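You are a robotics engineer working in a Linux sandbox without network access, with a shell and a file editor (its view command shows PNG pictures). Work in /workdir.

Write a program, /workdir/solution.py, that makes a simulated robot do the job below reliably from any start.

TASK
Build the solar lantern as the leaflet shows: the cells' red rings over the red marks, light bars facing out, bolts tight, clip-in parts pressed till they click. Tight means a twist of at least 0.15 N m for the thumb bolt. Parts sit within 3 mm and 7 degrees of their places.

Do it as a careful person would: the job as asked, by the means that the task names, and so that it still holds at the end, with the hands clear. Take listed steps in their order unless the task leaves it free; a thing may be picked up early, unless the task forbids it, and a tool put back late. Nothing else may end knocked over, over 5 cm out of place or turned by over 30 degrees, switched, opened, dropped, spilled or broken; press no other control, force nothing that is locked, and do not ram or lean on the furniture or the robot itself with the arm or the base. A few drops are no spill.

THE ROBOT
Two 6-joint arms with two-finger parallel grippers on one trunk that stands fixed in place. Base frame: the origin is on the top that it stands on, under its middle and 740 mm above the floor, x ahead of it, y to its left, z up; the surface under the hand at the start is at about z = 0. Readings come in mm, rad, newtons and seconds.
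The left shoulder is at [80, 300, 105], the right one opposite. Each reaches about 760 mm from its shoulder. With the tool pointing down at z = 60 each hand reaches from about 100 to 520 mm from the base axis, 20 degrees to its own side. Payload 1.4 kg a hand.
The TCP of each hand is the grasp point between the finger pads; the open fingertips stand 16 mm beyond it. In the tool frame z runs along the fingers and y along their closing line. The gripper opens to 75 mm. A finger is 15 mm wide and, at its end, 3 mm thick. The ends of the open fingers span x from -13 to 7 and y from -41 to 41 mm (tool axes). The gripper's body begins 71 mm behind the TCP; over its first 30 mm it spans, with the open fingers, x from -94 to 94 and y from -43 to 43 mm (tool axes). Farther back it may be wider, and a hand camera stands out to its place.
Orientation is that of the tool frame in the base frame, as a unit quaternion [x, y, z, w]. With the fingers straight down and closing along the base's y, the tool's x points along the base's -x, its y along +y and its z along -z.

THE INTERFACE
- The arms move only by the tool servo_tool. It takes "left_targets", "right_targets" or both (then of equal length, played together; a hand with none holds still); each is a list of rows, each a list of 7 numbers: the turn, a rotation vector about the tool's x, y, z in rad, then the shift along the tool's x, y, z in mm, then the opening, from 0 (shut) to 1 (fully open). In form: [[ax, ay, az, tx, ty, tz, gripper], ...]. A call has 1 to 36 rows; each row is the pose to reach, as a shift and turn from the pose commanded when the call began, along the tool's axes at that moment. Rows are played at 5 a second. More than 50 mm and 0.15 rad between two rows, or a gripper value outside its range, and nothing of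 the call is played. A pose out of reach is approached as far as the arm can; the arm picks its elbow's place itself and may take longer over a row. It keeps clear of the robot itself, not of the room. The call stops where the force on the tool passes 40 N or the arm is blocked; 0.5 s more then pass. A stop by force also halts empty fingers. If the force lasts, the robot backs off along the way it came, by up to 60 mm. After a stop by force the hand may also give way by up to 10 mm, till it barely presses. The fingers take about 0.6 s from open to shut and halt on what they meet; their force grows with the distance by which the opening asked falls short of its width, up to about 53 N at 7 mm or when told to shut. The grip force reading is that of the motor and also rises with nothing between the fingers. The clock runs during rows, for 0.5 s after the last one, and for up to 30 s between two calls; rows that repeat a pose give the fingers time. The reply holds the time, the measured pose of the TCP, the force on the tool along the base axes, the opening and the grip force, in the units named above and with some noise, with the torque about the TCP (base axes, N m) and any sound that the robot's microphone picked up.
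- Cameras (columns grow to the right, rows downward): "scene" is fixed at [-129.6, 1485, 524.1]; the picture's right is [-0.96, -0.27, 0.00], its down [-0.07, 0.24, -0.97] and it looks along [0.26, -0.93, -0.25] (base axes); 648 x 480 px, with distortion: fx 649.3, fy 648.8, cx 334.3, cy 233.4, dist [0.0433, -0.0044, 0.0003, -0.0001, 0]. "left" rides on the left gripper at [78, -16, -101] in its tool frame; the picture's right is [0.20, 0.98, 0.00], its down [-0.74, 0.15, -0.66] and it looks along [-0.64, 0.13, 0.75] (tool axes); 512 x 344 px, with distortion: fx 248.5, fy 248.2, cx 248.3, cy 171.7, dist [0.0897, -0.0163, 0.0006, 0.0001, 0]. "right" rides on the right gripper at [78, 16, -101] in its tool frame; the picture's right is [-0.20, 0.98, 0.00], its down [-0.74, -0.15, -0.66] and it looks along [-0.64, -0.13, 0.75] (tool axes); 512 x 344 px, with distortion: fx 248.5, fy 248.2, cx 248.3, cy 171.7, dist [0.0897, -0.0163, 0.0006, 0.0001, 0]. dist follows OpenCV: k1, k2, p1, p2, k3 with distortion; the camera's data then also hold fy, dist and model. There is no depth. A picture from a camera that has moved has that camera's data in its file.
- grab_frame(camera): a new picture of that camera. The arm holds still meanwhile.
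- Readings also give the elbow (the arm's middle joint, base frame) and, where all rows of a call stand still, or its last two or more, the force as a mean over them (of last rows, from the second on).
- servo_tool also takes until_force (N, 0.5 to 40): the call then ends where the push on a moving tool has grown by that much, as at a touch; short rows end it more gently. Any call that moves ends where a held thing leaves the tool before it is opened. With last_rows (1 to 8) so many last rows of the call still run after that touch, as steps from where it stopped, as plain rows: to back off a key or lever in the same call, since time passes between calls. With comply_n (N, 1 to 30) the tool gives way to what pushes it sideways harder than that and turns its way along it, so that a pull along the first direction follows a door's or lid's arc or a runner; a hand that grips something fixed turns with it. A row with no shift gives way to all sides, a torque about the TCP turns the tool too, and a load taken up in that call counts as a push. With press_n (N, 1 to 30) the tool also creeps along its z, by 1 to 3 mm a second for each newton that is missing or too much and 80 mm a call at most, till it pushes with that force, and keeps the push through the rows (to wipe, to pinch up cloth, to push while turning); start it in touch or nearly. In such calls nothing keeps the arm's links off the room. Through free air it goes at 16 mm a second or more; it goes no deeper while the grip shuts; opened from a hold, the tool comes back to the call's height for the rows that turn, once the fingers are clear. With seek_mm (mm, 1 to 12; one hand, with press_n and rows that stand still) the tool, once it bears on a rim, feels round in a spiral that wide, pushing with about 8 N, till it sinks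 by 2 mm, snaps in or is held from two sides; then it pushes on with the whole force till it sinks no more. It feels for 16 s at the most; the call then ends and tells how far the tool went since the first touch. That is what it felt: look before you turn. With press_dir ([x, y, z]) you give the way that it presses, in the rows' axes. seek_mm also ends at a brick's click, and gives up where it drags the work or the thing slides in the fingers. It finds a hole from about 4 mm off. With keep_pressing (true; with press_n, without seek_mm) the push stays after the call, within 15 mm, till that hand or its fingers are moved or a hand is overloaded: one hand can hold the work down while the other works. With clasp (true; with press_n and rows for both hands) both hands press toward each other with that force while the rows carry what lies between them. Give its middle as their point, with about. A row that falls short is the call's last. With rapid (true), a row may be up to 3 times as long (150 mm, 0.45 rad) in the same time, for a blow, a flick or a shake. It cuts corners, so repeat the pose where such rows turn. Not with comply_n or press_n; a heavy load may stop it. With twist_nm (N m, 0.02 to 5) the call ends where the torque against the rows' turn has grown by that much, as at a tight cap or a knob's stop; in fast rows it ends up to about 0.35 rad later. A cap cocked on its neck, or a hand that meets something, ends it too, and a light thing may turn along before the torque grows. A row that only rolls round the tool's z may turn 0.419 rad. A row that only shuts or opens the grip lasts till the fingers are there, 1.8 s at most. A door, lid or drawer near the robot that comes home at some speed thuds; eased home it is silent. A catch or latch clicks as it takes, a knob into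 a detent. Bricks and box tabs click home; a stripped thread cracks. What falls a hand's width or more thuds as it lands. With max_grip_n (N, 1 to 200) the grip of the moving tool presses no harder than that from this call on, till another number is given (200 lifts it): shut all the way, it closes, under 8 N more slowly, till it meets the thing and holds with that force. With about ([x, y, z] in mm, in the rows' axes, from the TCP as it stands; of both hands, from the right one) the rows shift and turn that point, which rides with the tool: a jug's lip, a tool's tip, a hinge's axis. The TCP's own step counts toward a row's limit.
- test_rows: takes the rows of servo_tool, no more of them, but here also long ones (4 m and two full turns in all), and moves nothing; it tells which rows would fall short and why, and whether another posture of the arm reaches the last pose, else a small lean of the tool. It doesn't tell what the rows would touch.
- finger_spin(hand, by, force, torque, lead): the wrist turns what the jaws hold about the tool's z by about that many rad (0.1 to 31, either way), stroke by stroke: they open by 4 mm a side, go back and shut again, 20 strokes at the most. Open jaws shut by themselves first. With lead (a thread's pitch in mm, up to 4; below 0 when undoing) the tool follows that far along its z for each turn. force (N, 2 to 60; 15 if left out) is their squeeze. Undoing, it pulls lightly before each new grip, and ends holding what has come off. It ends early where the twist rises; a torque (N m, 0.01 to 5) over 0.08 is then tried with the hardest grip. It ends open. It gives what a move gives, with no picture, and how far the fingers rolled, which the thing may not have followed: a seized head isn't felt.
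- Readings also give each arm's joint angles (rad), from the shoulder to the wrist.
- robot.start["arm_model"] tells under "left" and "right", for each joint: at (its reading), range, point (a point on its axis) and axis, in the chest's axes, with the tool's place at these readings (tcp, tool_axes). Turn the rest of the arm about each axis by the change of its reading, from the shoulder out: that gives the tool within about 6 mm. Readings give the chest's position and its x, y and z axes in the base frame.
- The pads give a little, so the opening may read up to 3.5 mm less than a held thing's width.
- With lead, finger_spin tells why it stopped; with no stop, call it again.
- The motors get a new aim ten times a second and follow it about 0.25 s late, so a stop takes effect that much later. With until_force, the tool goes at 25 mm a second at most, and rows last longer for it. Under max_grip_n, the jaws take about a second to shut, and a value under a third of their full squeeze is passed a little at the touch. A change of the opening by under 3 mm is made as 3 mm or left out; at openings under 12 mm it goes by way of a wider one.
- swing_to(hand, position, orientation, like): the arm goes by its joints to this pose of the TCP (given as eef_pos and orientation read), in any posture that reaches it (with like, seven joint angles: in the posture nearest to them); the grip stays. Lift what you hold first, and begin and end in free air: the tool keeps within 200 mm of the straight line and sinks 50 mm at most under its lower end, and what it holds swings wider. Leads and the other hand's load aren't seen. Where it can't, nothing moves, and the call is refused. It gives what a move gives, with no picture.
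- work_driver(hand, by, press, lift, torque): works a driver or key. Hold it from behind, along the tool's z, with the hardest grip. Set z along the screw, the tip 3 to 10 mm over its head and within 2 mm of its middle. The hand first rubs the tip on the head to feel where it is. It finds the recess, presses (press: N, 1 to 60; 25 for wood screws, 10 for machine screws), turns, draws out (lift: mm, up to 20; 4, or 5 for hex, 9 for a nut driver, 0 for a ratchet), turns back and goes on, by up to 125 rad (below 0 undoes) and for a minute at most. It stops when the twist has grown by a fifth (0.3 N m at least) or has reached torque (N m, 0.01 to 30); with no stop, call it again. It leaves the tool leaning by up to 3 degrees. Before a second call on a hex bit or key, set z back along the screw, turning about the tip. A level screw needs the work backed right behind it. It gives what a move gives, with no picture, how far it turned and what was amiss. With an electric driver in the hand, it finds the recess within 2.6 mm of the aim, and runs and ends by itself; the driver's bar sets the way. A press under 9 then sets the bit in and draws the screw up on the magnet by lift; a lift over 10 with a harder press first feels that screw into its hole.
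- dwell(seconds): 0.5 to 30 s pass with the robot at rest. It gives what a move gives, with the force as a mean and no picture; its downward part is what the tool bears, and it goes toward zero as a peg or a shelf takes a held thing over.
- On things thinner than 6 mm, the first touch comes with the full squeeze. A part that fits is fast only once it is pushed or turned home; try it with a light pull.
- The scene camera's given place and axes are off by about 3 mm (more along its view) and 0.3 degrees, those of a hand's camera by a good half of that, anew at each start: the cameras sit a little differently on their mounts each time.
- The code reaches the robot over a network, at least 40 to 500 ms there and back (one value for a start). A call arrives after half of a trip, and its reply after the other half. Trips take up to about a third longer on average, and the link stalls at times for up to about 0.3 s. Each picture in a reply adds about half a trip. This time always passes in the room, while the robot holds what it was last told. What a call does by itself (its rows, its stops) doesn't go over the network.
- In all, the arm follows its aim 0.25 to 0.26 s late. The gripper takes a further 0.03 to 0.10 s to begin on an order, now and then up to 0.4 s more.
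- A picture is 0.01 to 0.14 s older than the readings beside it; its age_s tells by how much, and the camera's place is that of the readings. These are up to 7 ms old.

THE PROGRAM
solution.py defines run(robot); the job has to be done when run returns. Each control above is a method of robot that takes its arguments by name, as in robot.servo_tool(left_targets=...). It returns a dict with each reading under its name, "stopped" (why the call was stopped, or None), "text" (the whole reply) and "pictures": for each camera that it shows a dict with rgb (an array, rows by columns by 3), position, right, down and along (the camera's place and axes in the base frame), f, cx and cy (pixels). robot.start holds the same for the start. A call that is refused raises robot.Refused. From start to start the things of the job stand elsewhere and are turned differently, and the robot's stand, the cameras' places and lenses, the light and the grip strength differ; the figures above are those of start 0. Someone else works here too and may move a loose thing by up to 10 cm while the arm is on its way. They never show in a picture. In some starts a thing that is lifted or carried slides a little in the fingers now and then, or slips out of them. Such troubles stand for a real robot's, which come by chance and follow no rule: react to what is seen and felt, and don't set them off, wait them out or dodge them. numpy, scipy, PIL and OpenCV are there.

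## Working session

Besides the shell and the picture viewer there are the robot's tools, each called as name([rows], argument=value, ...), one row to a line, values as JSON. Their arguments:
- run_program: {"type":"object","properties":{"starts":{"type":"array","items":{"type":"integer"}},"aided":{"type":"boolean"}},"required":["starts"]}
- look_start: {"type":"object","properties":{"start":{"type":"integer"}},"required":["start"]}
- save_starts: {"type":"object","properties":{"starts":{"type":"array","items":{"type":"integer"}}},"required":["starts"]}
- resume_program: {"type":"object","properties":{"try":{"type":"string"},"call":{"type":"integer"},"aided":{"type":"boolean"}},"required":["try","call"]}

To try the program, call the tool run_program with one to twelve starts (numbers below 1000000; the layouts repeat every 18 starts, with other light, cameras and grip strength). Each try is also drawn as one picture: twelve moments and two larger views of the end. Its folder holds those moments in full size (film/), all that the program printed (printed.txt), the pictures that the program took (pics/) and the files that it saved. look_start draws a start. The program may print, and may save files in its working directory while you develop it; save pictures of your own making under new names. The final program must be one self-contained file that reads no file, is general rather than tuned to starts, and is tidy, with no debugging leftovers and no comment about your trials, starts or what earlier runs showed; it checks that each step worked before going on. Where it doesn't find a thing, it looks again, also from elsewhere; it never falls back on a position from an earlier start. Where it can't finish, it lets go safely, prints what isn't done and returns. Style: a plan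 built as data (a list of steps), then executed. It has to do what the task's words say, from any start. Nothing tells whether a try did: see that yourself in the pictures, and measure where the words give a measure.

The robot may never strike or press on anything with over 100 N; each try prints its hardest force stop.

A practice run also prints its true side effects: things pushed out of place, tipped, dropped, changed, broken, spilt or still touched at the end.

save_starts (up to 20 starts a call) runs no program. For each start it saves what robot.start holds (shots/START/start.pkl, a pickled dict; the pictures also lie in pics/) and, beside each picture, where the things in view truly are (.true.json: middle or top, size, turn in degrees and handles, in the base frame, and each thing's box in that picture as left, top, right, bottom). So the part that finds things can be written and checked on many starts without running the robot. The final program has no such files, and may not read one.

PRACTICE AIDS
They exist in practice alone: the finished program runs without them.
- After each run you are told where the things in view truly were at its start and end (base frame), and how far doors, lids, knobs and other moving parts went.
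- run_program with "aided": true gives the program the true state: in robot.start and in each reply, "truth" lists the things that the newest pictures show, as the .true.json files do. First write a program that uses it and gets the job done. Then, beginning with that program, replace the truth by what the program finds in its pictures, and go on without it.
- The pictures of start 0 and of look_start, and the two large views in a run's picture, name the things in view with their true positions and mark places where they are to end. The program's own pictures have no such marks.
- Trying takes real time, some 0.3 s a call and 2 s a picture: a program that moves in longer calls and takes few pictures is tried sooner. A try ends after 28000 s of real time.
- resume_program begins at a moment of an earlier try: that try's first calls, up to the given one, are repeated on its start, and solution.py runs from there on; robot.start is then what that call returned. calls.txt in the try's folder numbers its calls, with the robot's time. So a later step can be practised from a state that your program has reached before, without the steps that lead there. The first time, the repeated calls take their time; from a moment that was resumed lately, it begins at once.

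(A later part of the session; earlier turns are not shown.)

View /tmp/a.png

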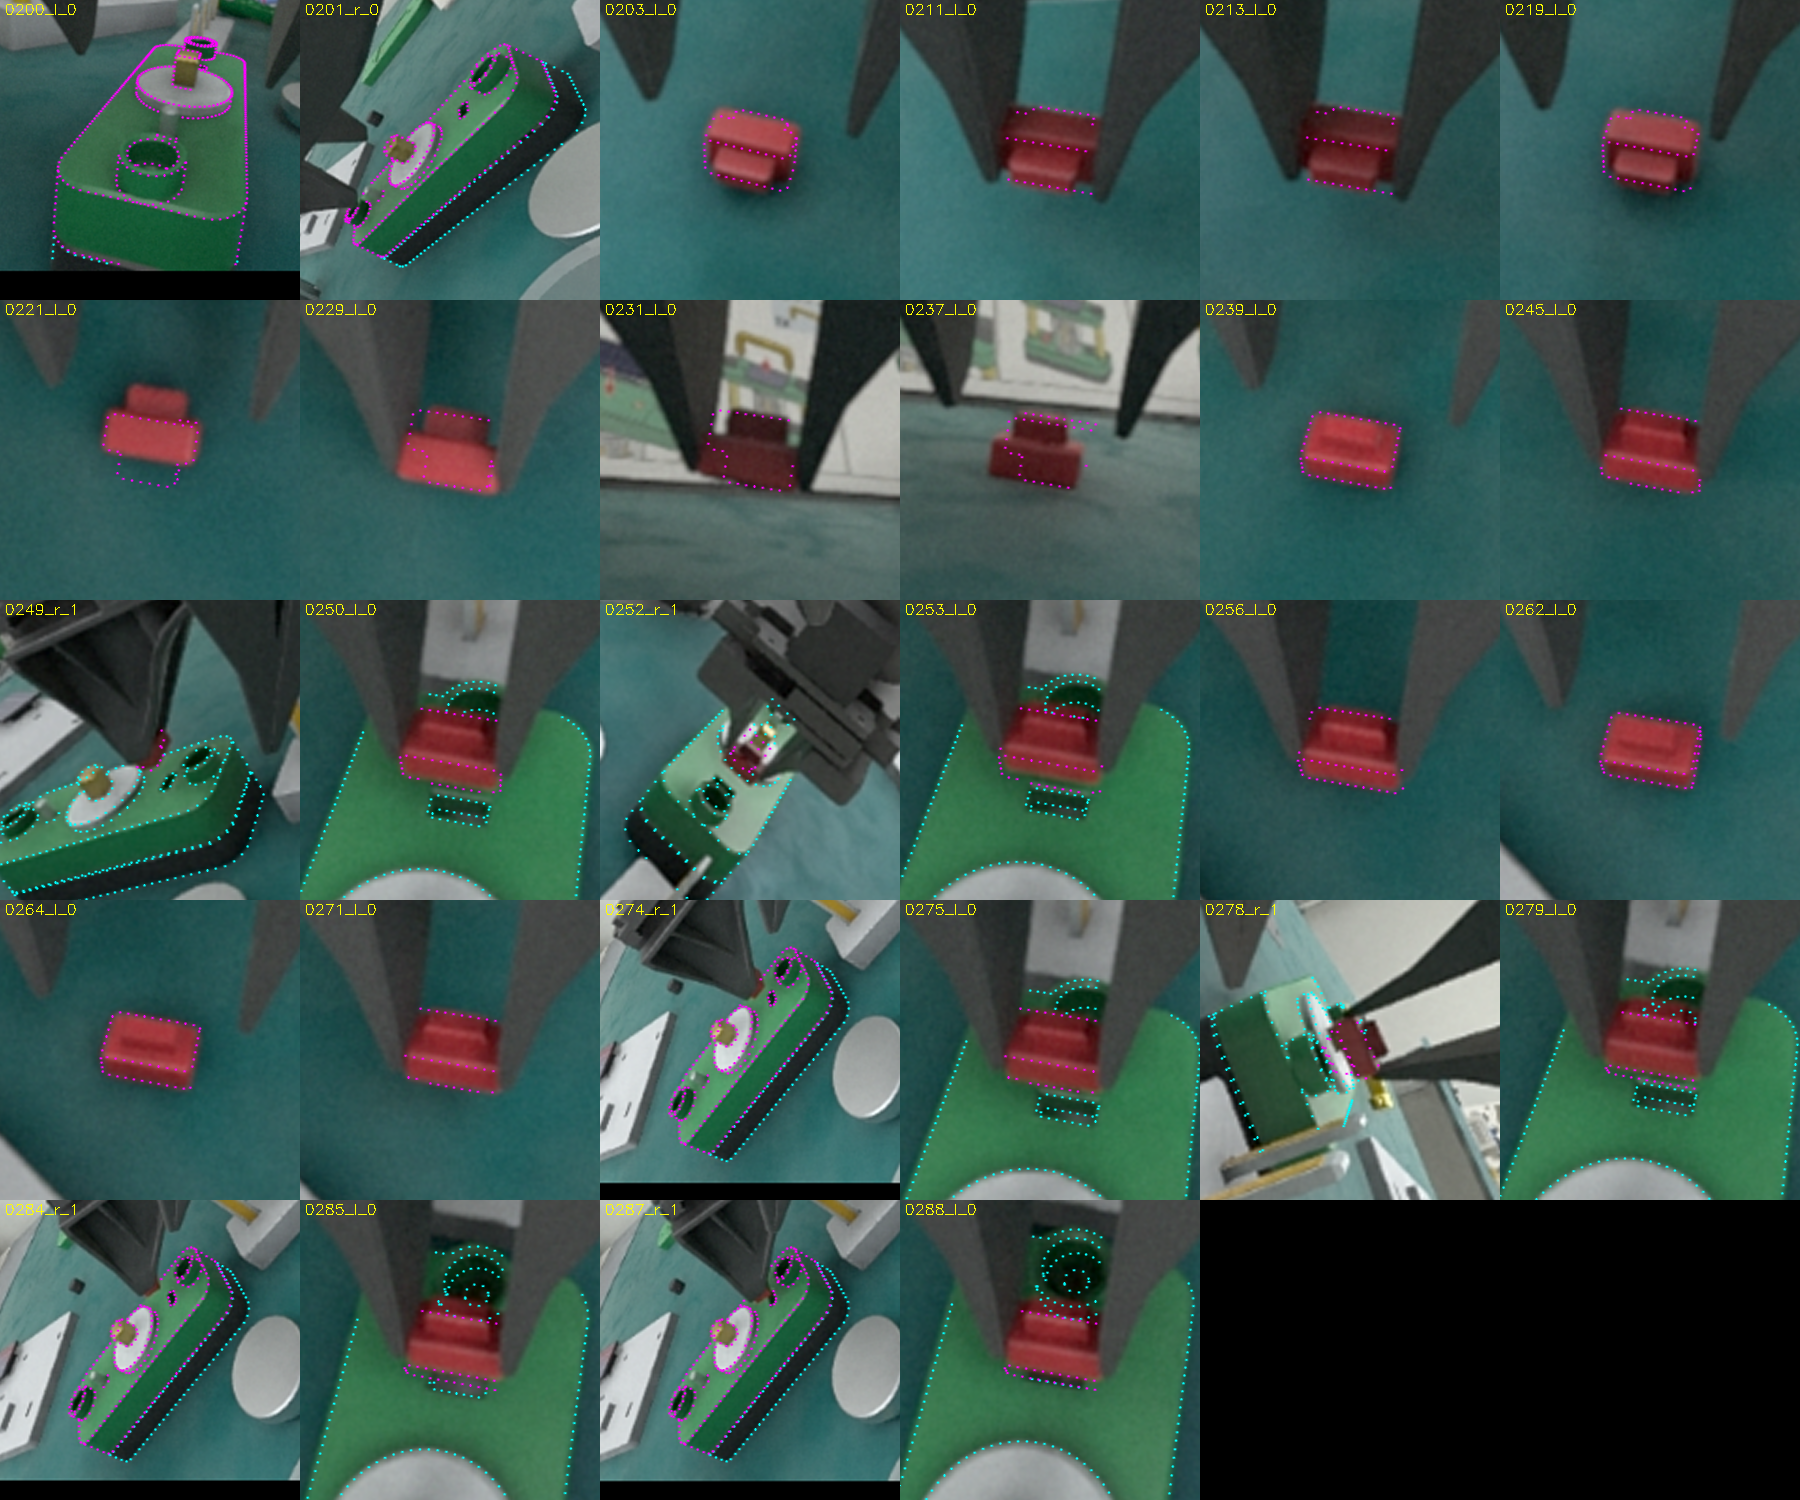

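```bash
cd /workdir; cat src/70_bench.py src/75_hands.py
```

```text
# ---------------------------------------------------------------- looking about and getting about

SURVEY = {  # swivel, radius and roll of each hand for the first look at the bench
    'left': [(45, 230, -50), (15, 290, 0), (30, 290, 50), (15, 230, 50), (-30, 170, -50), (-60, 230, 50), (-45, 290, 100)],
    'right': [(-30, 170, -50), (0, 230, -100), (15, 170, -50), (45, 290, -100), (15, 290, 0), (30, 230, 50), (-15, 170, 100)],
}
LOOSE_KINDS = ('deck', 'foot', 'roof', 'tray', 'pillar rack', 'bar rack', 'handle', 'disc', 'globe', 'core', 'stopper', 'knob')
IN_SEAT, ASKEW = spread_of(0.5, 0.5, 0.4, 0.7, 0.7, 1), spread_of(2, 2, 2, 3, 3, 3)
HALF_TURN = rot_z(180)


class Trouble(Exception):
    """The job cannot go on."""


class Bench:
    """The robot with all that it knows of the bench."""

    def __init__(self, robot):
        self.robot, self.belief, self.clutter = robot, Belief(), Clutter()
        self.sounds = []  # a clip snaps as it takes, and pops as it lets go
        left, right = self.arms = [Arm(robot, self.belief, self.sounds, side) for side in SURVEY]
        left.other, right.other = right, left
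        self.things = [Thing(self.belief, kind) for kind in LOOSE_KINDS]
        for holder in [self.one(kind) for kind in SEATS]:
            for kind, seat in SEATS[holder.kind]:
                self.things.append(Thing(self.belief, kind))
                self.things[-1].put(holder, seat, IN_SEAT)
                self.things[-1].homes = [(holder, seat)]
        for kind, seat in SPARE_SEATS.items():
            self.one(kind).homes = [(self.one('tray'), seat)]
        self.eyes = Eyes(self.belief, self.things)
        self.hazards, self.marks = [], []

    def one(self, kind):
        return next(thing for thing in self.things if thing.kind == kind)

    def family(self, thing):
        """A thing and all that it carries."""
        return [thing] + [each for other in self.things if other.parent is thing for each in self.family(other)]

    def lose(self, thing):
        for each in self.family(thing):
            each.known = False
        thing.lose()

    def room(self, *without):
        room = Room(self.clutter, [(thing.shape, thing.pose()) for thing in self.things
                                   if thing.known and thing not in without])
        room.hazards = self.hazards
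        return room

    def load(self, arm):
        return arm.held and np.vstack([skin_balls(thing.shape, inv(arm.hand.pose()) @ thing.pose())
                                       for thing in self.family(arm.held)])

    @staticmethod
    def rest_posture(arm, swivel=25):
        return posture(arm, -swivel * arm.sign, 210, 200, 20, 0)

    def go(self, arm, joints, opening, thorough):
        """Takes an arm to some joint readings round all that is known. None tells that there is no way."""
        room = self.room(*self.family(arm.held) if arm.held else ())
        route = Router(room, arm, joints, arm.width if arm.held else max(opening, arm.opening), self.load(arm)).find(thorough)
        if route is None:
            return None
        if arm.adrift:
            arm.anchor()
        return arm.follow(arm.joint_line(route), opening) and norm((arm.joints - joints) * SWEEP) < 15

    def park(self, arm, swivel=25):
        rest = self.rest_posture(arm, swivel)
        return norm(arm.joints - rest) > 0.1 and self.go(arm, rest, arm.opening, True) is not None

    def travel(self, arm, joints, opening=None, thorough=True):
        """Like go, but a free hand that is in the way makes room. Tells whether the arm got there."""
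        opening = arm.opening if opening is None else opening
        for count in range(3):
            arrived = self.go(arm, joints, opening, thorough and count > 0)
            if arrived:
                return True
            made_room = not arm.other.held and self.park(arm.other, 60 if count else 25)
            if arrived is None and not made_room and (count or not thorough):
                break
        return False

    def snap(self, arm):
        reply = self.robot.grab_frame(camera=arm.side)
        for each in self.arms:
            each.settle()
        return View(arm, reply['pictures'][arm.side])

    def view_of(self, arm, points, **wishes):
        """Takes a free hand's camera to where it sees some points. Gives the picture, or None."""
        for count, joints in enumerate(itertools.islice(viewpoints(self.room(), arm, points, **wishes), 6)):
            if self.travel(arm, joints, 0, thorough=count == 3):
                return self.snap(arm)
        return None

    def look_over(self):
        """Pictures of the whole bench, before anything is known of it."""
        views = []
        for arm in self.arms:
            arm.anchor()
            arm.follow(arm.joint_line([arm.joints, posture(arm, arm.sign * arm.joints[0] / DEG, 240, 200, 15, 0)]), 0)
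        for arm in self.arms:
            for swivel, radius, roll in SURVEY[arm.side]:
                arm.follow(arm.joint_line([arm.joints, posture(arm, swivel, radius, 200, 15, roll)]))
                views.append(self.snap(arm))
            arm.follow(arm.joint_line([arm.joints, self.rest_posture(arm)]))
        return views

    def survey(self):
        views = self.look_over()
        for arm in self.arms:
            self.eyes.gauge(arm, np.mean([view.picture.rgb for view in views if view.arm is arm], 0), 0, (16, 12, 8, 5, 3))
            self.eyes.gauge(arm, self.robot.start['pictures'][arm.side]['rgb'], self.robot.start[arm.side + '_gripper_width'],
                            (8, 6, 4, 3))
        for kind in LOOSE_KINDS:
            self.find(views, self.one(kind), anyhow=False)
        for view in views:
            self.clutter.note(view, self.things)
        for thing in self.things:
            if thing.known:
                self.read_details(views, thing)
        return views

    def looks_of(self, thing):
        """A lantern shows its topmost plate, and a holder that has been half emptied shows its own grey."""
        family = self.family(thing)
        plates = [each for each in family[1:] if each.looks.paint == 'green']
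        if plates:
            spot = apply(inv(thing.pose()) @ plates[-1].pose(), plates[-1].looks.spot)
            return thing.looks._replace(paint='green', spot=spot, area=5000)
        if len(family) <= len(SEATS.get(thing.kind, ())):
            return thing.looks._replace(paint='grey', spot=thing.shape.high * EZ, area=3.5 * thing.shape.high[:2].prod())
        return thing.looks

    def find(self, views, thing, anyhow):
        """Looks in some pictures for a thing with all that it carries, lying as usual or anyhow."""
        for holder, seat in thing.homes:
            if holder.known:
                before = self.belief.save()
                thing.put(holder, seat, IN_SEAT)
                thing.known = True
                scores = [self.eyes.observe(view, thing, shaken=ASKEW) or 0 for view in self.eyes.best_views(views, thing, 3)]
                if scores and np.mean(scores) > 0.5:
                    return True
                self.belief.restore(before)
        family, own = self.family(thing), (thing.shape, thing.looks)
        thing.looks = self.looks_of(thing)
        thing.shape = Shape(*[solid.moved(inv(thing.pose()) @ each.pose()) for each in family for solid in each.shape.solids],
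                            bevel=thing.shape.bevel)
        for each in family:
            each.known = False
        found = self.eyes.find(views, thing, thing.looks.rests[:None if anyhow else 1], anyhow and len(family) == 1)
        thing.shape, thing.looks = own
        for each in family:
            each.known = found
        return found

    def search_views(self, near):
        """Pictures of one patch of the bench after another, wherever a lost thing is then the likeliest to be."""
        spots = np.array(list(itertools.product(*[range(low, high, 30) for low, high in BENCH_AREA.T], [22.0])))
        ranges = cdist(spots, [arm.base[:3, 3] for arm in self.arms]).min(1)
        odds = 0.02 * (ranges > 65) * np.exp(-(ranges / 480) ** 4)
        if near is None:
            odds *= np.where(self.clutter.is_bare(spots), 0.2, 1)
        else:
            odds += 1 / (1 + (norm(spots[:, :2] - near[:2]) / 80) ** 2) ** 2
        apart, eyes = cdist(spots, spots), []
        for count in range(24):
            patch = np.flatnonzero(apart[np.argmax(np.exp(-(apart / 90) ** 2) @ odds)] < 125)
            points = spots[self.eyes.dice.choice(patch, 24, p=odds[patch] / odds[patch].sum())]
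            odds[patch] *= 0.7
            for arm in sorted(self.arms, key=lambda arm: norm(arm.base[:3, 3] - points.mean(0))):
                view = not arm.held and self.view_of(arm, points, span=min(230 + 25 * count, 290), pitch=58, unlike=eyes[-2:])
                if view:
                    eyes.append(view.camera()[:3, 3])
                    odds[view.shows(spots, self.room().scene, 20) & (norm(spots - eyes[-1]) < 430)] *= 0.25
                    yield view
                    break

    def locate(self, thing):
        """Looks for a thing from one place after another, and keeps off the places where it may stand."""
        if thing.last_seen is not None:
            height = max((each.pose()[2, 3] - thing.pose()[2, 3] + each.shape.high[2]) for each in self.family(thing))
            self.hazards = [(Shape(rod('dark', 200 + 2 * thing.shape.reach, 0, height)), shift(*thing.last_seen[:2]))]
        views = []
        for view in self.search_views(thing.last_seen):
            views.append(view)
            if not self.find(views[-3:], thing, anyhow=True):
                continue
            points = apply(thing.pose(), spread_over(thing.shape.skin, 30))
            views += filter(None, [self.view_of(view.arm, points, span=210, pitch=48, unlike=[view.camera()[:3, 3]])])
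            if self.find(views[-3:], thing, anyhow=True):
                self.read_details(views, thing)
                for each in self.family(thing):
                    self.clutter.excuse(each)
                break
        self.hazards = []
        return thing.known

    def read_details(self, views, thing):
        """Settles which way round a thing lies, and where the foot has its red marks. Tells whether it was mistaken."""
        if thing.kind == 'deck':
            thing.lead += sum(self.eyes.port_lead(view, thing) for view in self.eyes.best_views(views, thing, 3))
        if thing.kind in ('cell', 'bar'):
            turned, lead = self.eyes.prefer(views, thing, [(thing.shape, UPRIGHT), (thing.shape, HALF_TURN)])
            thing.lead += -lead if turned else lead
        if thing.lead < -0.02:
            thing.turn_about(HALF_TURN)
            thing.lead *= -1
            return True
        if thing.kind == 'foot' and len(self.family(thing)) == 1:
            self.marks = []
            for y in CELL_YS:
                places = [(CELL_X + way * MARK_OFFSET, y) for way in (1, -1)]
                self.marks.append(places[self.eyes.prefer(views, thing, [(foot_shape([xy]), UPRIGHT) for xy in places])[0]])
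            thing.shape = foot_shape(self.marks)
        return False
# ---------------------------------------------------------------- taking and placing

SQUEEZE = {'globe': 20}
CREEP, SLIDE = spread_of(0.2, 0.05, 0.2, 0.1, 0.3, 0.1), spread_of(4, 0.2, 4, 0.5, 8, 0.5)
IN_GRIP = np.diag(1 / np.array([np.inf, 0.3, np.inf, 1 * DEG, np.inf, 1 * DEG]) ** 2)


class Hands(Bench):
    def root_of(self, thing):
        return self.root_of(thing.parent) if isinstance(thing.parent, Thing) else thing

    def lift_of(self, part):
        """How far a part has to rise to be well clear of what it sits in."""
        own = self.family(part)
        around = Room(None, [(each.shape, each.pose()) for each in self.family(self.root_of(part)) if each not in own])
        heights = np.arange(0, 150, 3.0)
        gaps = around.gaps(carried(raised(part.pose(), heights), skin_balls(part.shape, UPRIGHT)))
        return 22 + heights[gaps < 2].max(initial=0)

    def pick_of(self, part):
        return Pick(self.room(*self.family(part)), part.kind, part.pose(), self.lift_of(part), part.tried)

    def check_on(self, view, part):
        """Makes sure by a picture that a loose part is where it was, unless a search has just found it at its old place."""
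        root = self.root_of(part)
        root.loosen(level_doubt(root.pose(), 0.5, 0.05, 0.05, 0.5))
        below = own = self.see_lying(view, root) or 0
        if root is not part:
            own = self.eyes.observe(view, part, 0.4, 4 * IN_SEAT)
            own = (0.35 if own is None else own) + 0.12 * (below > 0.5)
        missing = root if 0 < below < 0.35 else part
        if own < 0.42 and (missing.last_seen is None or norm(missing.last_seen - missing.middle()) > 4):
            self.lose(missing)
            raise Setback(f'the {part.kind} is not where it was')
        if part.kind != 'foot' and self.read_details([view], part):
            raise Setback(f'the {part.kind} lies the other way round')

    def take(self, part, move):
        """Grips a part, then lifts it or has the other hand let go of it."""
        arm, pick = move.arm, move.pick
        giver = arm.other if arm.other.held is part else None
        grasp = inv(part.pose()) @ pick.tool
        part.tried.append(move)
        if not self.travel(arm, arm.joints_for(backed(pick.tool, move.back)), pick.opening):
            raise Setback(f'no way to the {part.kind}')
        if giver:
            self.eyes.observe(self.snap(arm), part, 0.38)
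        else:
            self.check_on(self.snap(arm), part)
        tool, lift = part.pose() @ grasp, self.lift_of(part)
        if not (self.reach_in(part, move, tool) and self.close_on(part, move)):
            arm.slide_to(backed(tool, move.back), 10)
            if not giver and len(part.tried) % 2:
                part.loosen(4 * IN_SEAT)
                self.check_on(self.snap(arm), part)
            elif not giver:
                self.lose(part)
            raise Setback(f'the fingers did not get hold of the {part.kind}')
        holder, seat = part.parent, part.local
        part.hang_on(arm.hand)
        part.last_seen = None
        self.align(part, arm, move.hold, grasp)
        arm.held, arm.held_width, arm.move, arm.hold, arm.chances = part, arm.width, move, inv(part.local), 2
        if giver:
            self.let_go(giver, giver.move.width + 8, giver.move.back)
            self.park(giver)
        else:
            arm.slide_to(raised(arm.hand.pose(), lift), 10)
        view = self.snap(arm)
        self.see_held(view, part)
        if isinstance(holder, Thing) and holder.kind in SEATS and self.came_along(view, holder, part.pose() @ inv(seat)):
            arm.slide_to(raised(arm.hand.pose(), -lift), 3, free=False)
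            part.put(holder, seat, IN_SEAT)
            holder.loosen(level_doubt(holder.pose(), 3, 0.05, 0.05, 3))
            self.let_go(arm, pick.opening, move.back)
            raise Setback(f'the {holder.kind} came up with the {part.kind}')

    def came_along(self, view, holder, place):
        """Whether a picture shows a holder at some place in the air rather than on the bench."""
        stays, old = self.eyes.fit(view, holder)[1], holder.local
        if stays is None or stays > 0.68:
            return False
        holder.local = place
        hangs = self.eyes.fit(view, holder, spread_of(3, 3, 6, 4, 4, 3))[1] or 0
        holder.local = old
        return hangs > max(stays + 0.1, 0.45)

    def reach_in(self, part, move, tool):
        """Takes the open fingers to a pose, and onto what a flat part lies on. Tells whether nothing was in their way."""
        arm = move.arm
        arm.slide_to(backed(tool, move.back - 6))
        arm.slide_to(backed(tool, 5), 10)
        for most in (9, 5.5):
            miss = apply(inv(backed(tool, 5)), arm.hand.pose()[:3, 3])
            if norm(np.minimum(miss, (np.inf, np.inf, 0))) > most:
                return False
            arm.home_on(backed(tool, 5), 1.0, 1)
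        beneath = self.room(part) if part.kind in FACES else Room(None, [])
        if beneath.gaps(carried(tool[None], [(0, side * move.width / 2, TIP, 2.5) for side in (-1, 1)]))[0] < 0:
            tool = raised(tool, -2)
        arm.slide_to(tool, 3, free=False)
        arm.home_on(tool, 1.4, 1)
        return True

    @staticmethod
    def close_on(part, move):
        """Shuts the fingers, and opens them again unless they halt at the part's width."""
        arm = move.arm
        arm.settle()
        arm.grip(0, SQUEEZE.get(part.kind, 200))
        if -min(4.5, 0.7 * move.width) < arm.width - move.width < 2:
            return True
        arm.grip(move.pick.opening)
        return False

    def align(self, part, arm, hold, grasp):
        """The fingers centre a part and turn its faces their way."""
        wanted = inv(hold) @ nearest_twin(part.kind, inv(hold), inv(grasp))
        to_part = adjoint(inv(part.local))
        part.loosen(to_part @ spread_of(0.8, 4, 0.8, 8, 1.5, 5) @ to_part.T)
        to_tool = adjoint(wanted)
        self.belief.learn(part, arm.hand, wanted, to_tool.T @ IN_GRIP @ to_tool)

    @staticmethod
    def grip_of(arm):
        """A hand's grasp as it is now."""
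        arm.hold = inv(arm.held.local)
        return Grasps(*[np.array([value]) for value in (arm.hold, EZ, arm.move.width, arm.move.back, 0.0)])

    def plan_held(self, arm, place):
        return plan_move([arm], self.grip_of(arm), None, place)

    def hand_over(self, giver, takes, place=None):
        """Has the other hand take a held part by one of some grasps. Gives that hand's move, or None."""
        part, taker = giver.held, giver.other
        for _, joints in meetings(self.room(part), giver, part.kind, self.grip_of(giver), takes)[:4]:
            self.park(taker)
            if not self.travel(giver, joints):
                continue
            points = apply(part.pose(), spread_over(part.shape.skin, 30))
            second = self.view_of(taker, points, pitch=20, unlike=[giver.camera.pose()[:3, 3]], facing=part.facing())
            self.see_held(self.snap(giver), part, second)
            room, balls = self.room(part), giver.balls(giver.joints, giver.move.width + 8)
            balls = np.vstack([balls, carried(giver.hand.pose(), hand_balls(giver.sign, giver.width))])
            balls[:, 3] += np.where(np.arange(len(balls)) < len(LINK_BALLS), LINKS_APART + 20, 1.5)
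            room.scene.append((Balls(balls), UPRIGHT))
            pick = Pick(room, part.kind, part.pose(), 0, part.tried)
            pick.extras = pick.extras[:1]
            move = plan_move([taker], grasps_of(part.kind) if place else takes, pick, place)
            if move:
                self.take(part, move)
                return move
        return None

    def see_held(self, view, part, second=None):
        """Follows a held part, which may have slid between the fingers; the other hand may give a second view."""
        to_part = adjoint(inv(part.local))
        part.loosen(to_part @ CREEP @ to_part.T)
        slide = to_part @ SLIDE @ to_part.T
        if (self.eyes.observe(view, part, 0.39, slide) or 0) > 0.45:
            turns = np.diag((1, 1, 1, 2, 2, 2))
            unseen = turns @ self.eyes.slack(part, view.camera(), 3, 2) @ turns
            slide = 2 * slide @ np.linalg.solve(unseen + slide, unseen)
        if second:
            self.eyes.observe(second, part, 0.38, 0.5 * slide)

    def see_lying(self, view, thing):
        """Follows a thing on the bench, which may have been nudged."""
        return self.eyes.observe(view, thing, 0.42, level_doubt(thing.pose(), 5, 0.05, 0.05, 4))

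    @staticmethod
    def push(arm, force, point, rows=6):
        """Winds the arm up to press down with a force at a point in the tool's frame, then lets off."""
        start, wound = arm.aim, arm.give(arm.joints, -force * EZ, point)
        arm.play([start + wound * share for share in (*np.linspace(0, 1, rows + 1)[1:], 1, 1)])
        arm.play([arm.aim + (arm.joints - arm.aim) * share for share in (0.25, 0.48, 0.66, 0.78, 0.85)])

    @staticmethod
    def let_go(arm, opening, back):
        arm.held = None
        arm.play([arm.aim + (arm.joints - arm.aim) * 0.7])
        arm.grip(opening)
        if arm.width < opening - 2.5:  # the fingers press on something beside them
            arm.grip(max(arm.width - 1.5, arm.held_width + 2))
        arm.slide_to(backed(arm.hand.pose(), back), 10)

    def plan_touch(self, point):
        return min((plan_poke(self.room(), arm, point) for arm in self.arms), key=lambda plan: plan[0])

    def poke(self, point, force):
        """Presses down on a point with the shut fingers' ends."""
        cost, arm, tool, tip = self.plan_touch(point)
        if cost == np.inf or not self.travel(arm, arm.joints_for(raised(tool, 14)), 0):
            return
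        arm.slide_to(raised(tool, 4), 4)
        arm.home_on(raised(tool, 4), 0.7)
        arm.slide_to(raised(tool, -6), 2, free=False)
        self.push(arm, force, tip)
        arm.slide_to(raised(arm.hand.pose(), 16), 8)
```

```bash
cd /workdir; cat src/85_build.py src/90_run.py
```

```text
# ---------------------------------------------------------------- the build

CORE_PLAY = spread_of(0.08, 0.08, 0, 0.15, 0.15, 0.8)
TALL_KINDS = ('bar', 'pillar', 'bolt', 'handle')  # they cannot be left standing on the bench


class Builder(Hands):
    def __init__(self, robot):
        super().__init__(robot)
        self.foot = self.one('foot')
        self.placed = {'foot': (self.foot, UPRIGHT)}
        self.setbacks, self.begun = Counter(), {}

    def lose(self, thing):
        super().lose(thing)
        self.placed = {name: entry for name, entry in self.placed.items() if entry[0] is not thing or thing is self.foot}

    def seat_of(self, step):
        """A cell is turned so that its ring comes over the mark in its pocket."""
        turned = step.kind == 'cell' and any(x < CELL_X and y == step.seat[1, 3] for x, y in self.marks)
        return step.seat @ HALF_TURN if turned else step.seat

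    def goal(self, step):
        host, seat = self.placed[step.host]
        return host.pose() @ inv(seat) @ self.seat_of(step)

    def anchors(self, step):
        names = dict.fromkeys(['foot', 'deck', 'roof', step.host])
        return [self.placed[name][0] for name in names if name in self.placed and self.placed[name][0].kind != 'bolt']

    def see_lantern(self, view, step):
        """Follows the lantern by the parts of it that matter for a step."""
        self.foot.loosen(level_doubt(self.foot.pose(), 0.6, 0.02, 0.02, 0.5))
        anchors = self.anchors(step)
        if anchors[-1].kind == 'core':
            anchors[-1].loosen(CORE_PLAY)
        before = view.scene(self.foot, [thing for thing in self.things if self.root_of(thing) is not self.foot])[1:]
        plain = any(view.shows(apply(thing.pose(), thing.shape.skin), before).mean() > 0.6 for thing in anchors)
        for shaken in (0, 1):
            self.foot.loosen(shaken * level_doubt(self.foot.pose(), 6, 0.02, 0.02, 5))
            scores = [score for thing in anchors for score in [self.eyes.observe(view, thing, 0.42)] if score is not None]
            if not plain or max(scores, default=1) > 0.42:
                return
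        self.lose(self.foot)
        raise Setback('the lantern is not where it was')

    def rate_sites(self, steps):
        """Poses for the foot, with the costs of doing the steps there."""
        lantern = self.family(self.foot)
        places = [(x, y) for x in range(150, 431, 28) for y in range(-180, 331, 34)]
        sites, costs = free_spots(self.room(*lantern), self.foot.shape, UPRIGHT, places, range(0, 360, 20))
        keep = np.argsort(costs + norm(sites[:, :2, 3] - (230, 0)) / 40)[:360]
        sites, costs = np.r_[[self.foot.pose()], sites[keep]], np.r_[0, costs[keep]]
        spans = cdist(sites[:, :2, 3], [arm.base[:2, 3] for arm in self.arms])
        costs += (np.maximum(200 - spans, 0) / 4 + np.maximum(spans - 520, 0) / 12).sum(1)
        scene = [(thing.shape, inv(self.foot.pose()) @ thing.pose()) for thing in lantern]
        gone = list(lantern)
        for step in (step for step in steps if isinstance(step, Step)):
            part = next((thing for thing in self.things if thing.kind == step.kind and thing not in gone), None)
            gone.append(part)
            if part.known and step.kind not in ('knob', 'core', 'globe', 'disc', 'pillar'):
                grasps, least = some_grasps(step.kind), np.inf
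                pick = Pick(self.room(*gone), step.kind, part.pose(), self.lift_of(part))
                for arm in self.arms:
                    picks = end_costs(pick, arm, grasps)
                    if step.kind in ('stopper', 'handle'):
                        rest = lying(part.shape, LAYS.get(step.kind, part.looks.rests)[0])
                        picks = np.minimum(picks, REGRASP + table_grasps(arm, step.kind, grasps, rest))
                    if step.kind != 'stopper':
                        picks = np.minimum(picks, HANDOVER)
                    least = np.minimum(least, spot_costs(arm, step.kind, grasps, grasps.cost + picks, sites, self.seat_of(step),
                                                         scene, step.entry + 12, min(step.drop, 16)))
                costs = costs + np.minimum(least, 40)
            scene = scene + [(part.shape, step.seat)]
        return sites, costs

    def set_down(self, part, goal):
        """Moves a part to another place on the bench."""
        place = Place(self.room(*self.family(part)), part.kind, [goal], 22, 0)
        move = plan_move(self.arms, grasps_of(part.kind), self.pick_of(part), place)
        if not move:
            return False
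        self.take(part, move)
        self.lay_down(move)
        return True

    def lay_down(self, move):
        arm, part = move.arm, move.arm.held
        goal = move.place.tool @ inv(move.hold)
        goal = goal @ nearest_twin(part.kind, goal, move.place.tool @ part.local)
        if not self.travel(arm, arm.joints_for(raised(goal @ inv(part.local), 22))):
            raise Setback(f'no way to lay the {part.kind} down')
        self.see_held(self.snap(arm), part)
        arm.slide_to(raised(goal @ inv(part.local), 4), 6)
        arm.slide_to(raised(goal @ inv(part.local), -1.5), 2, free=False)
        part.lay(settled(part.shape, part.pose()), 2, 3)
        part.tried = []
        self.let_go(arm, move.place.opening, move.back)
        self.see_lying(self.snap(arm), part)

    def put_aside(self, arm):
        """Lays what a hand holds on a free spot of the bench, in a way that its grip allows."""
        part, room = arm.held, self.room(*self.family(arm.held))
        ways = [*LAYS.get(part.kind, ()), *part.looks.rests, UPRIGHT]
        for (clear, drop), way in itertools.product(((18, 0), (10, 6), (6, 24)), ways + [way @ HALF_TURN for way in ways]):
            lay = lying(part.shape, way)
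            frames, costs = free_spots(room, part.shape, lay, SPARE_PLACES, range(0, 360, 30), clear)
            rows = np.argsort(costs + norm(frames[:, :2, 3] - arm.base[:2, 3] - (260, 0)) / 150)
            for batch in np.array_split(frames[rows[:240]], 4) if len(rows) > 4 else ():
                move = self.plan_held(arm, Place(room, part.kind, batch @ lay, 22 + drop, drop))
                if move:
                    return self.lay_down(move)
        raise Trouble(f'there is no place to put the {part.kind} down')

    def free_hands(self):
        for arm in self.arms:
            if arm.held:
                self.put_aside(arm)

    def stand_foot(self, steps):
        self.free_hands()
        if self.shove(self.foot):
            raise Setback('the foot had to be pushed')
        sites, costs = self.rate_sites(steps)
        costs[0] -= 4
        for row in np.argsort(costs)[:12]:
            if row == 0 or self.set_down(self.foot, sites[row]):
                return

    def relay(self, part, step, direct):
        """Lays a part down elsewhere or on another face, so that a hand can take it the way that its step needs.

        If that cannot be done directly, the part is first laid where more grasps are possible."""
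        grasps = some_grasps(part.kind)
        pick, place = self.pick_of(part), self.place_of(step, part)
        picks, places = (np.array([grasps.cost + end_costs(end, arm, grasps) for arm in self.arms]) for end in (pick, place))
        lays = [lying(part.shape, way) for way in LAYS.get(part.kind, part.looks.rests[:1])]
        if direct:
            return any(self.set_down(part, goal) for goal in self.waystations(part, grasps, lays, picks, places, place))
        onward = np.full(len(grasps.cost), np.inf)
        for lay in lays:
            last = table_grasps(self.arms[0], part.kind, grasps, settled(part.shape, lay)) + places.min(0)
            onward = np.minimum(onward, table_grasps(self.arms[0], part.kind, grasps, lay) + last.min())
        now = settled(part.shape, pose(part.pose()[:3, :3]))
        onward[np.isfinite(picks).any(0)] = np.inf
        return any(self.set_down(part, goal) for goal in self.waystations(part, grasps, [now], picks, [grasps.cost + onward] * 2))

    def waystations(self, part, grasps, lays, picks, places, place=None):
        """Poses on the bench that suit both the grasps that bring a part and those that take it on, the best first."""
        room, options = self.room(part), []
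        for number, lay in enumerate(lays):
            frames, costs = free_spots(room, part.shape, lay, SPARE_PLACES, range(0, 360, 30), 18)
            rows = np.argsort(costs + norm(frames[:, :2, 3] - part.middle()[:2]) / 300)[:360]
            frames, costs = frames[rows], costs[rows] + number ** 2
            for end, way in ((picks, lay), (places, settled(part.shape, lay))):
                costs += np.min([spot_costs(arm, part.kind, grasps, own, frames, way, [], 22)
                                 for arm, own in zip(self.arms, end)], 0)
            options += [(cost, frame @ lay) for cost, frame in zip(costs, frames) if np.isfinite(cost)]
        for _, goal in sorted(options, key=lambda option: option[0])[:40]:
            pick = Pick(room, part.kind, settled(part.shape, goal), 22)
            onward = grasps._replace(cost=np.min(places, 0))
            if plan_move(self.arms, onward, pick, place):
                yield goal

    def shove(self, part):
        """Pushes or rakes a part that no hand can take to where one can. Tells whether it did."""
        room, grasps = self.room(part), some_grasps(part.kind)
        if part.parent or plan_move(self.arms, grasps, self.pick_of(part), None):
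            return False
        for start, stroke, goal in shoves(part, self.eyes.dice):
            if room.gaps(skin_balls(part.shape, raised(goal, 1))[None], floor=False) < 8:
                continue
            cost, arm, first, last = min((plan_shove(self.room(), room, arm, start + EZ, stroke) for arm in self.arms),
                                         key=lambda plan: plan[0])
            if (cost < 8 and plan_move(self.arms, grasps, Pick(room, part.kind, goal, 22), None, 12)
                    and self.travel(arm, arm.joints_for(raised(first, 14)), 0)):
                arm.slide_to(raised(first, 6), 3)
                arm.slide_to(raised(last, 6), 5, free=False)
                arm.slide_to(raised(shift(*-4 * unit(stroke)) @ arm.hand.pose(), 30), 8)
                part.local = goal
                self.lose(part)
                return True
        return False

    def place_of(self, step, part):
        return Place(self.room(part), step.kind, [self.goal(step)], step.entry + 12, step.drop)

    def plan_step(self, step):
        """The best part for a step and the way to bring it; a part that has left its holder comes first."""
        parts = [part for part in self.things if part.kind == step.kind and not part.built]
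        if not any(part.known for part in parts) and not any(self.locate(self.root_of(part)) for part in parts):
            raise Trouble(f'the {step.kind} is not to be found')
        parts = [part for part in parts if part.known]
        parts = [part for part in parts if self.root_of(part).kind not in SEATS] or parts
        best = parts[0], None
        for part in parts:
            limit = best[1].cost - 0.5 if best[1] else np.inf
            move = plan_move(self.arms, grasps_of(step.kind), self.pick_of(part), self.place_of(step, part), limit)
            best = (part, move) if move else best
        return best

    def plan_giving(self, part, step):
        """A way to take a part so that it comes to its place by being handed over once, or else twice."""
        pick, place = self.pick_of(part), self.place_of(step, part)
        gives, takes = ({arm: grasps_for(end, arm, part.kind) for arm in self.arms} for end in (pick, place))
        for twice, arm in itertools.product((False, True), self.arms):
            onward = giving_grasps(arm.other, part.kind, takes[arm]) if twice else takes[arm.other]
            for row, _ in meetings(self.room(part), arm, part.kind, gives[arm], onward)[:3]:
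                move = plan_move([arm], Grasps(*[column[[row]] for column in gives[arm]]), pick, None)
                if move:
                    return move
        return None

    def pass_on(self, arm, step):
        """Gets a held part into a grip that suits its step, by handing it over once or twice. Gives the move, or None."""
        part, place = arm.held, self.place_of(step, arm.held)
        move = self.hand_over(arm, grasps_for(place, arm.other, part.kind), place)
        if not move:
            takes = grasps_for(place, arm, part.kind)
            move = self.hand_over(arm, giving_grasps(arm.other, part.kind, takes)) and self.hand_over(arm.other, takes, place)
        return move

    def fetch(self, step):
        """Gets a part for a step into a hand, in a grip that suits the step. Gives the move."""
        for arm in self.arms:
            if arm.held and arm.held.kind == step.kind:
                arm.chances -= 1
                move = arm.chances >= 0 and self.plan_held(arm, self.place_of(step, arm.held))
                move = move or (step.kind in TALL_KINDS and self.pass_on(arm, step))
                if move:
                    return move
                break
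        in_vain = False
        for _ in range(7):
            self.free_hands()
            part, move = self.plan_step(step)
            if move:
                self.take(part, move)
                return move
            if self.relay(part, step, direct=True) or (in_vain and self.relay(part, step, direct=False)):
                continue
            move = self.plan_giving(part, step)
            if move:
                self.take(part, move)
                move = self.pass_on(move.arm, step)
                if move:
                    return move
                in_vain = True
            elif part.tried:
                part.tried = []
            elif not (self.relay(part, step, direct=False) or self.shove(part)):
                break
        raise Trouble(f'no hand can bring the {step.kind} to its place')

    def do(self, step):
        if isinstance(step, Tighten):
            Screwing(self, step).run()
        elif step.name in self.begun and self.begun[step.name].came_home():
            self.begun.pop(step.name).finish()
        else:
            self.begun[step.name] = Fitting(self, step, self.fetch(step))
            self.begun[step.name].run()

    def mend(self, plan):
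        """While fewer clips hold than have been fitted, presses their parts once more, the last first."""
        clips = [step for step in plan if isinstance(step, Step) and step.clip and step.name in self.placed]
        for step in clips[::-1]:
            if self.sounds.count('snap') - self.sounds.count('pop') < len(clips):
                part = self.placed[step.name][0]
                self.poke(apply(part.pose(), part.shape.high * EZ), step.press + 4)

    def recover(self):
        """Looks for whatever has been lost."""
        for thing in self.things:
            if not thing.known and thing.parent is None and not thing.sought:
                self.locate(thing)
                thing.sought = True
        if not self.foot.known and not self.locate(self.foot):
            raise Trouble('the foot is not to be found')

    def attempt(self, name, action, *arguments):
        """Tells whether an action went through without a setback."""
        if self.setbacks[name] > 8:
            raise Trouble(f'{name} failed time after time')
        try:
            self.recover()
            action(*arguments)
        except Setback as setback:
            print(f'{name}: {setback}; trying again', flush=True)
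            self.setbacks[name] += 1
            return False
        return True

    def undone(self, plan):
        return [step for step in plan if step.name not in self.placed]

    def build(self, plan):
        self.survey()
        while not self.attempt('standing the foot', self.stand_foot, plan):
            pass
        while steps := self.undone(plan):
            heard = len(self.sounds)
            self.attempt(steps[0].name, self.do, steps[0])
            if 'pop' in self.sounds[heard:]:
                self.attempt('pressing the clips', self.mend, plan)

    def stand_back(self):
        """Lays down what the hands still hold, and takes them clear."""
        for arm in self.arms:
            with contextlib.suppress(Setback, Trouble):
                if arm.held:
                    self.put_aside(arm)
        for arm in 2 * self.arms:
            with contextlib.suppress(Setback):
                self.park(arm)
def run(robot):
    builder = Builder(robot)
    try:
        builder.build(PLAN)
    except (Trouble, Setback, robot.Refused) as trouble:
        print(f'Stopped: {trouble}')
    builder.stand_back()
    undone = [step.name for step in builder.undone(PLAN)]
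    print('Not done: ' + ', '.join(undone) if undone else 'The lantern is built.')
```

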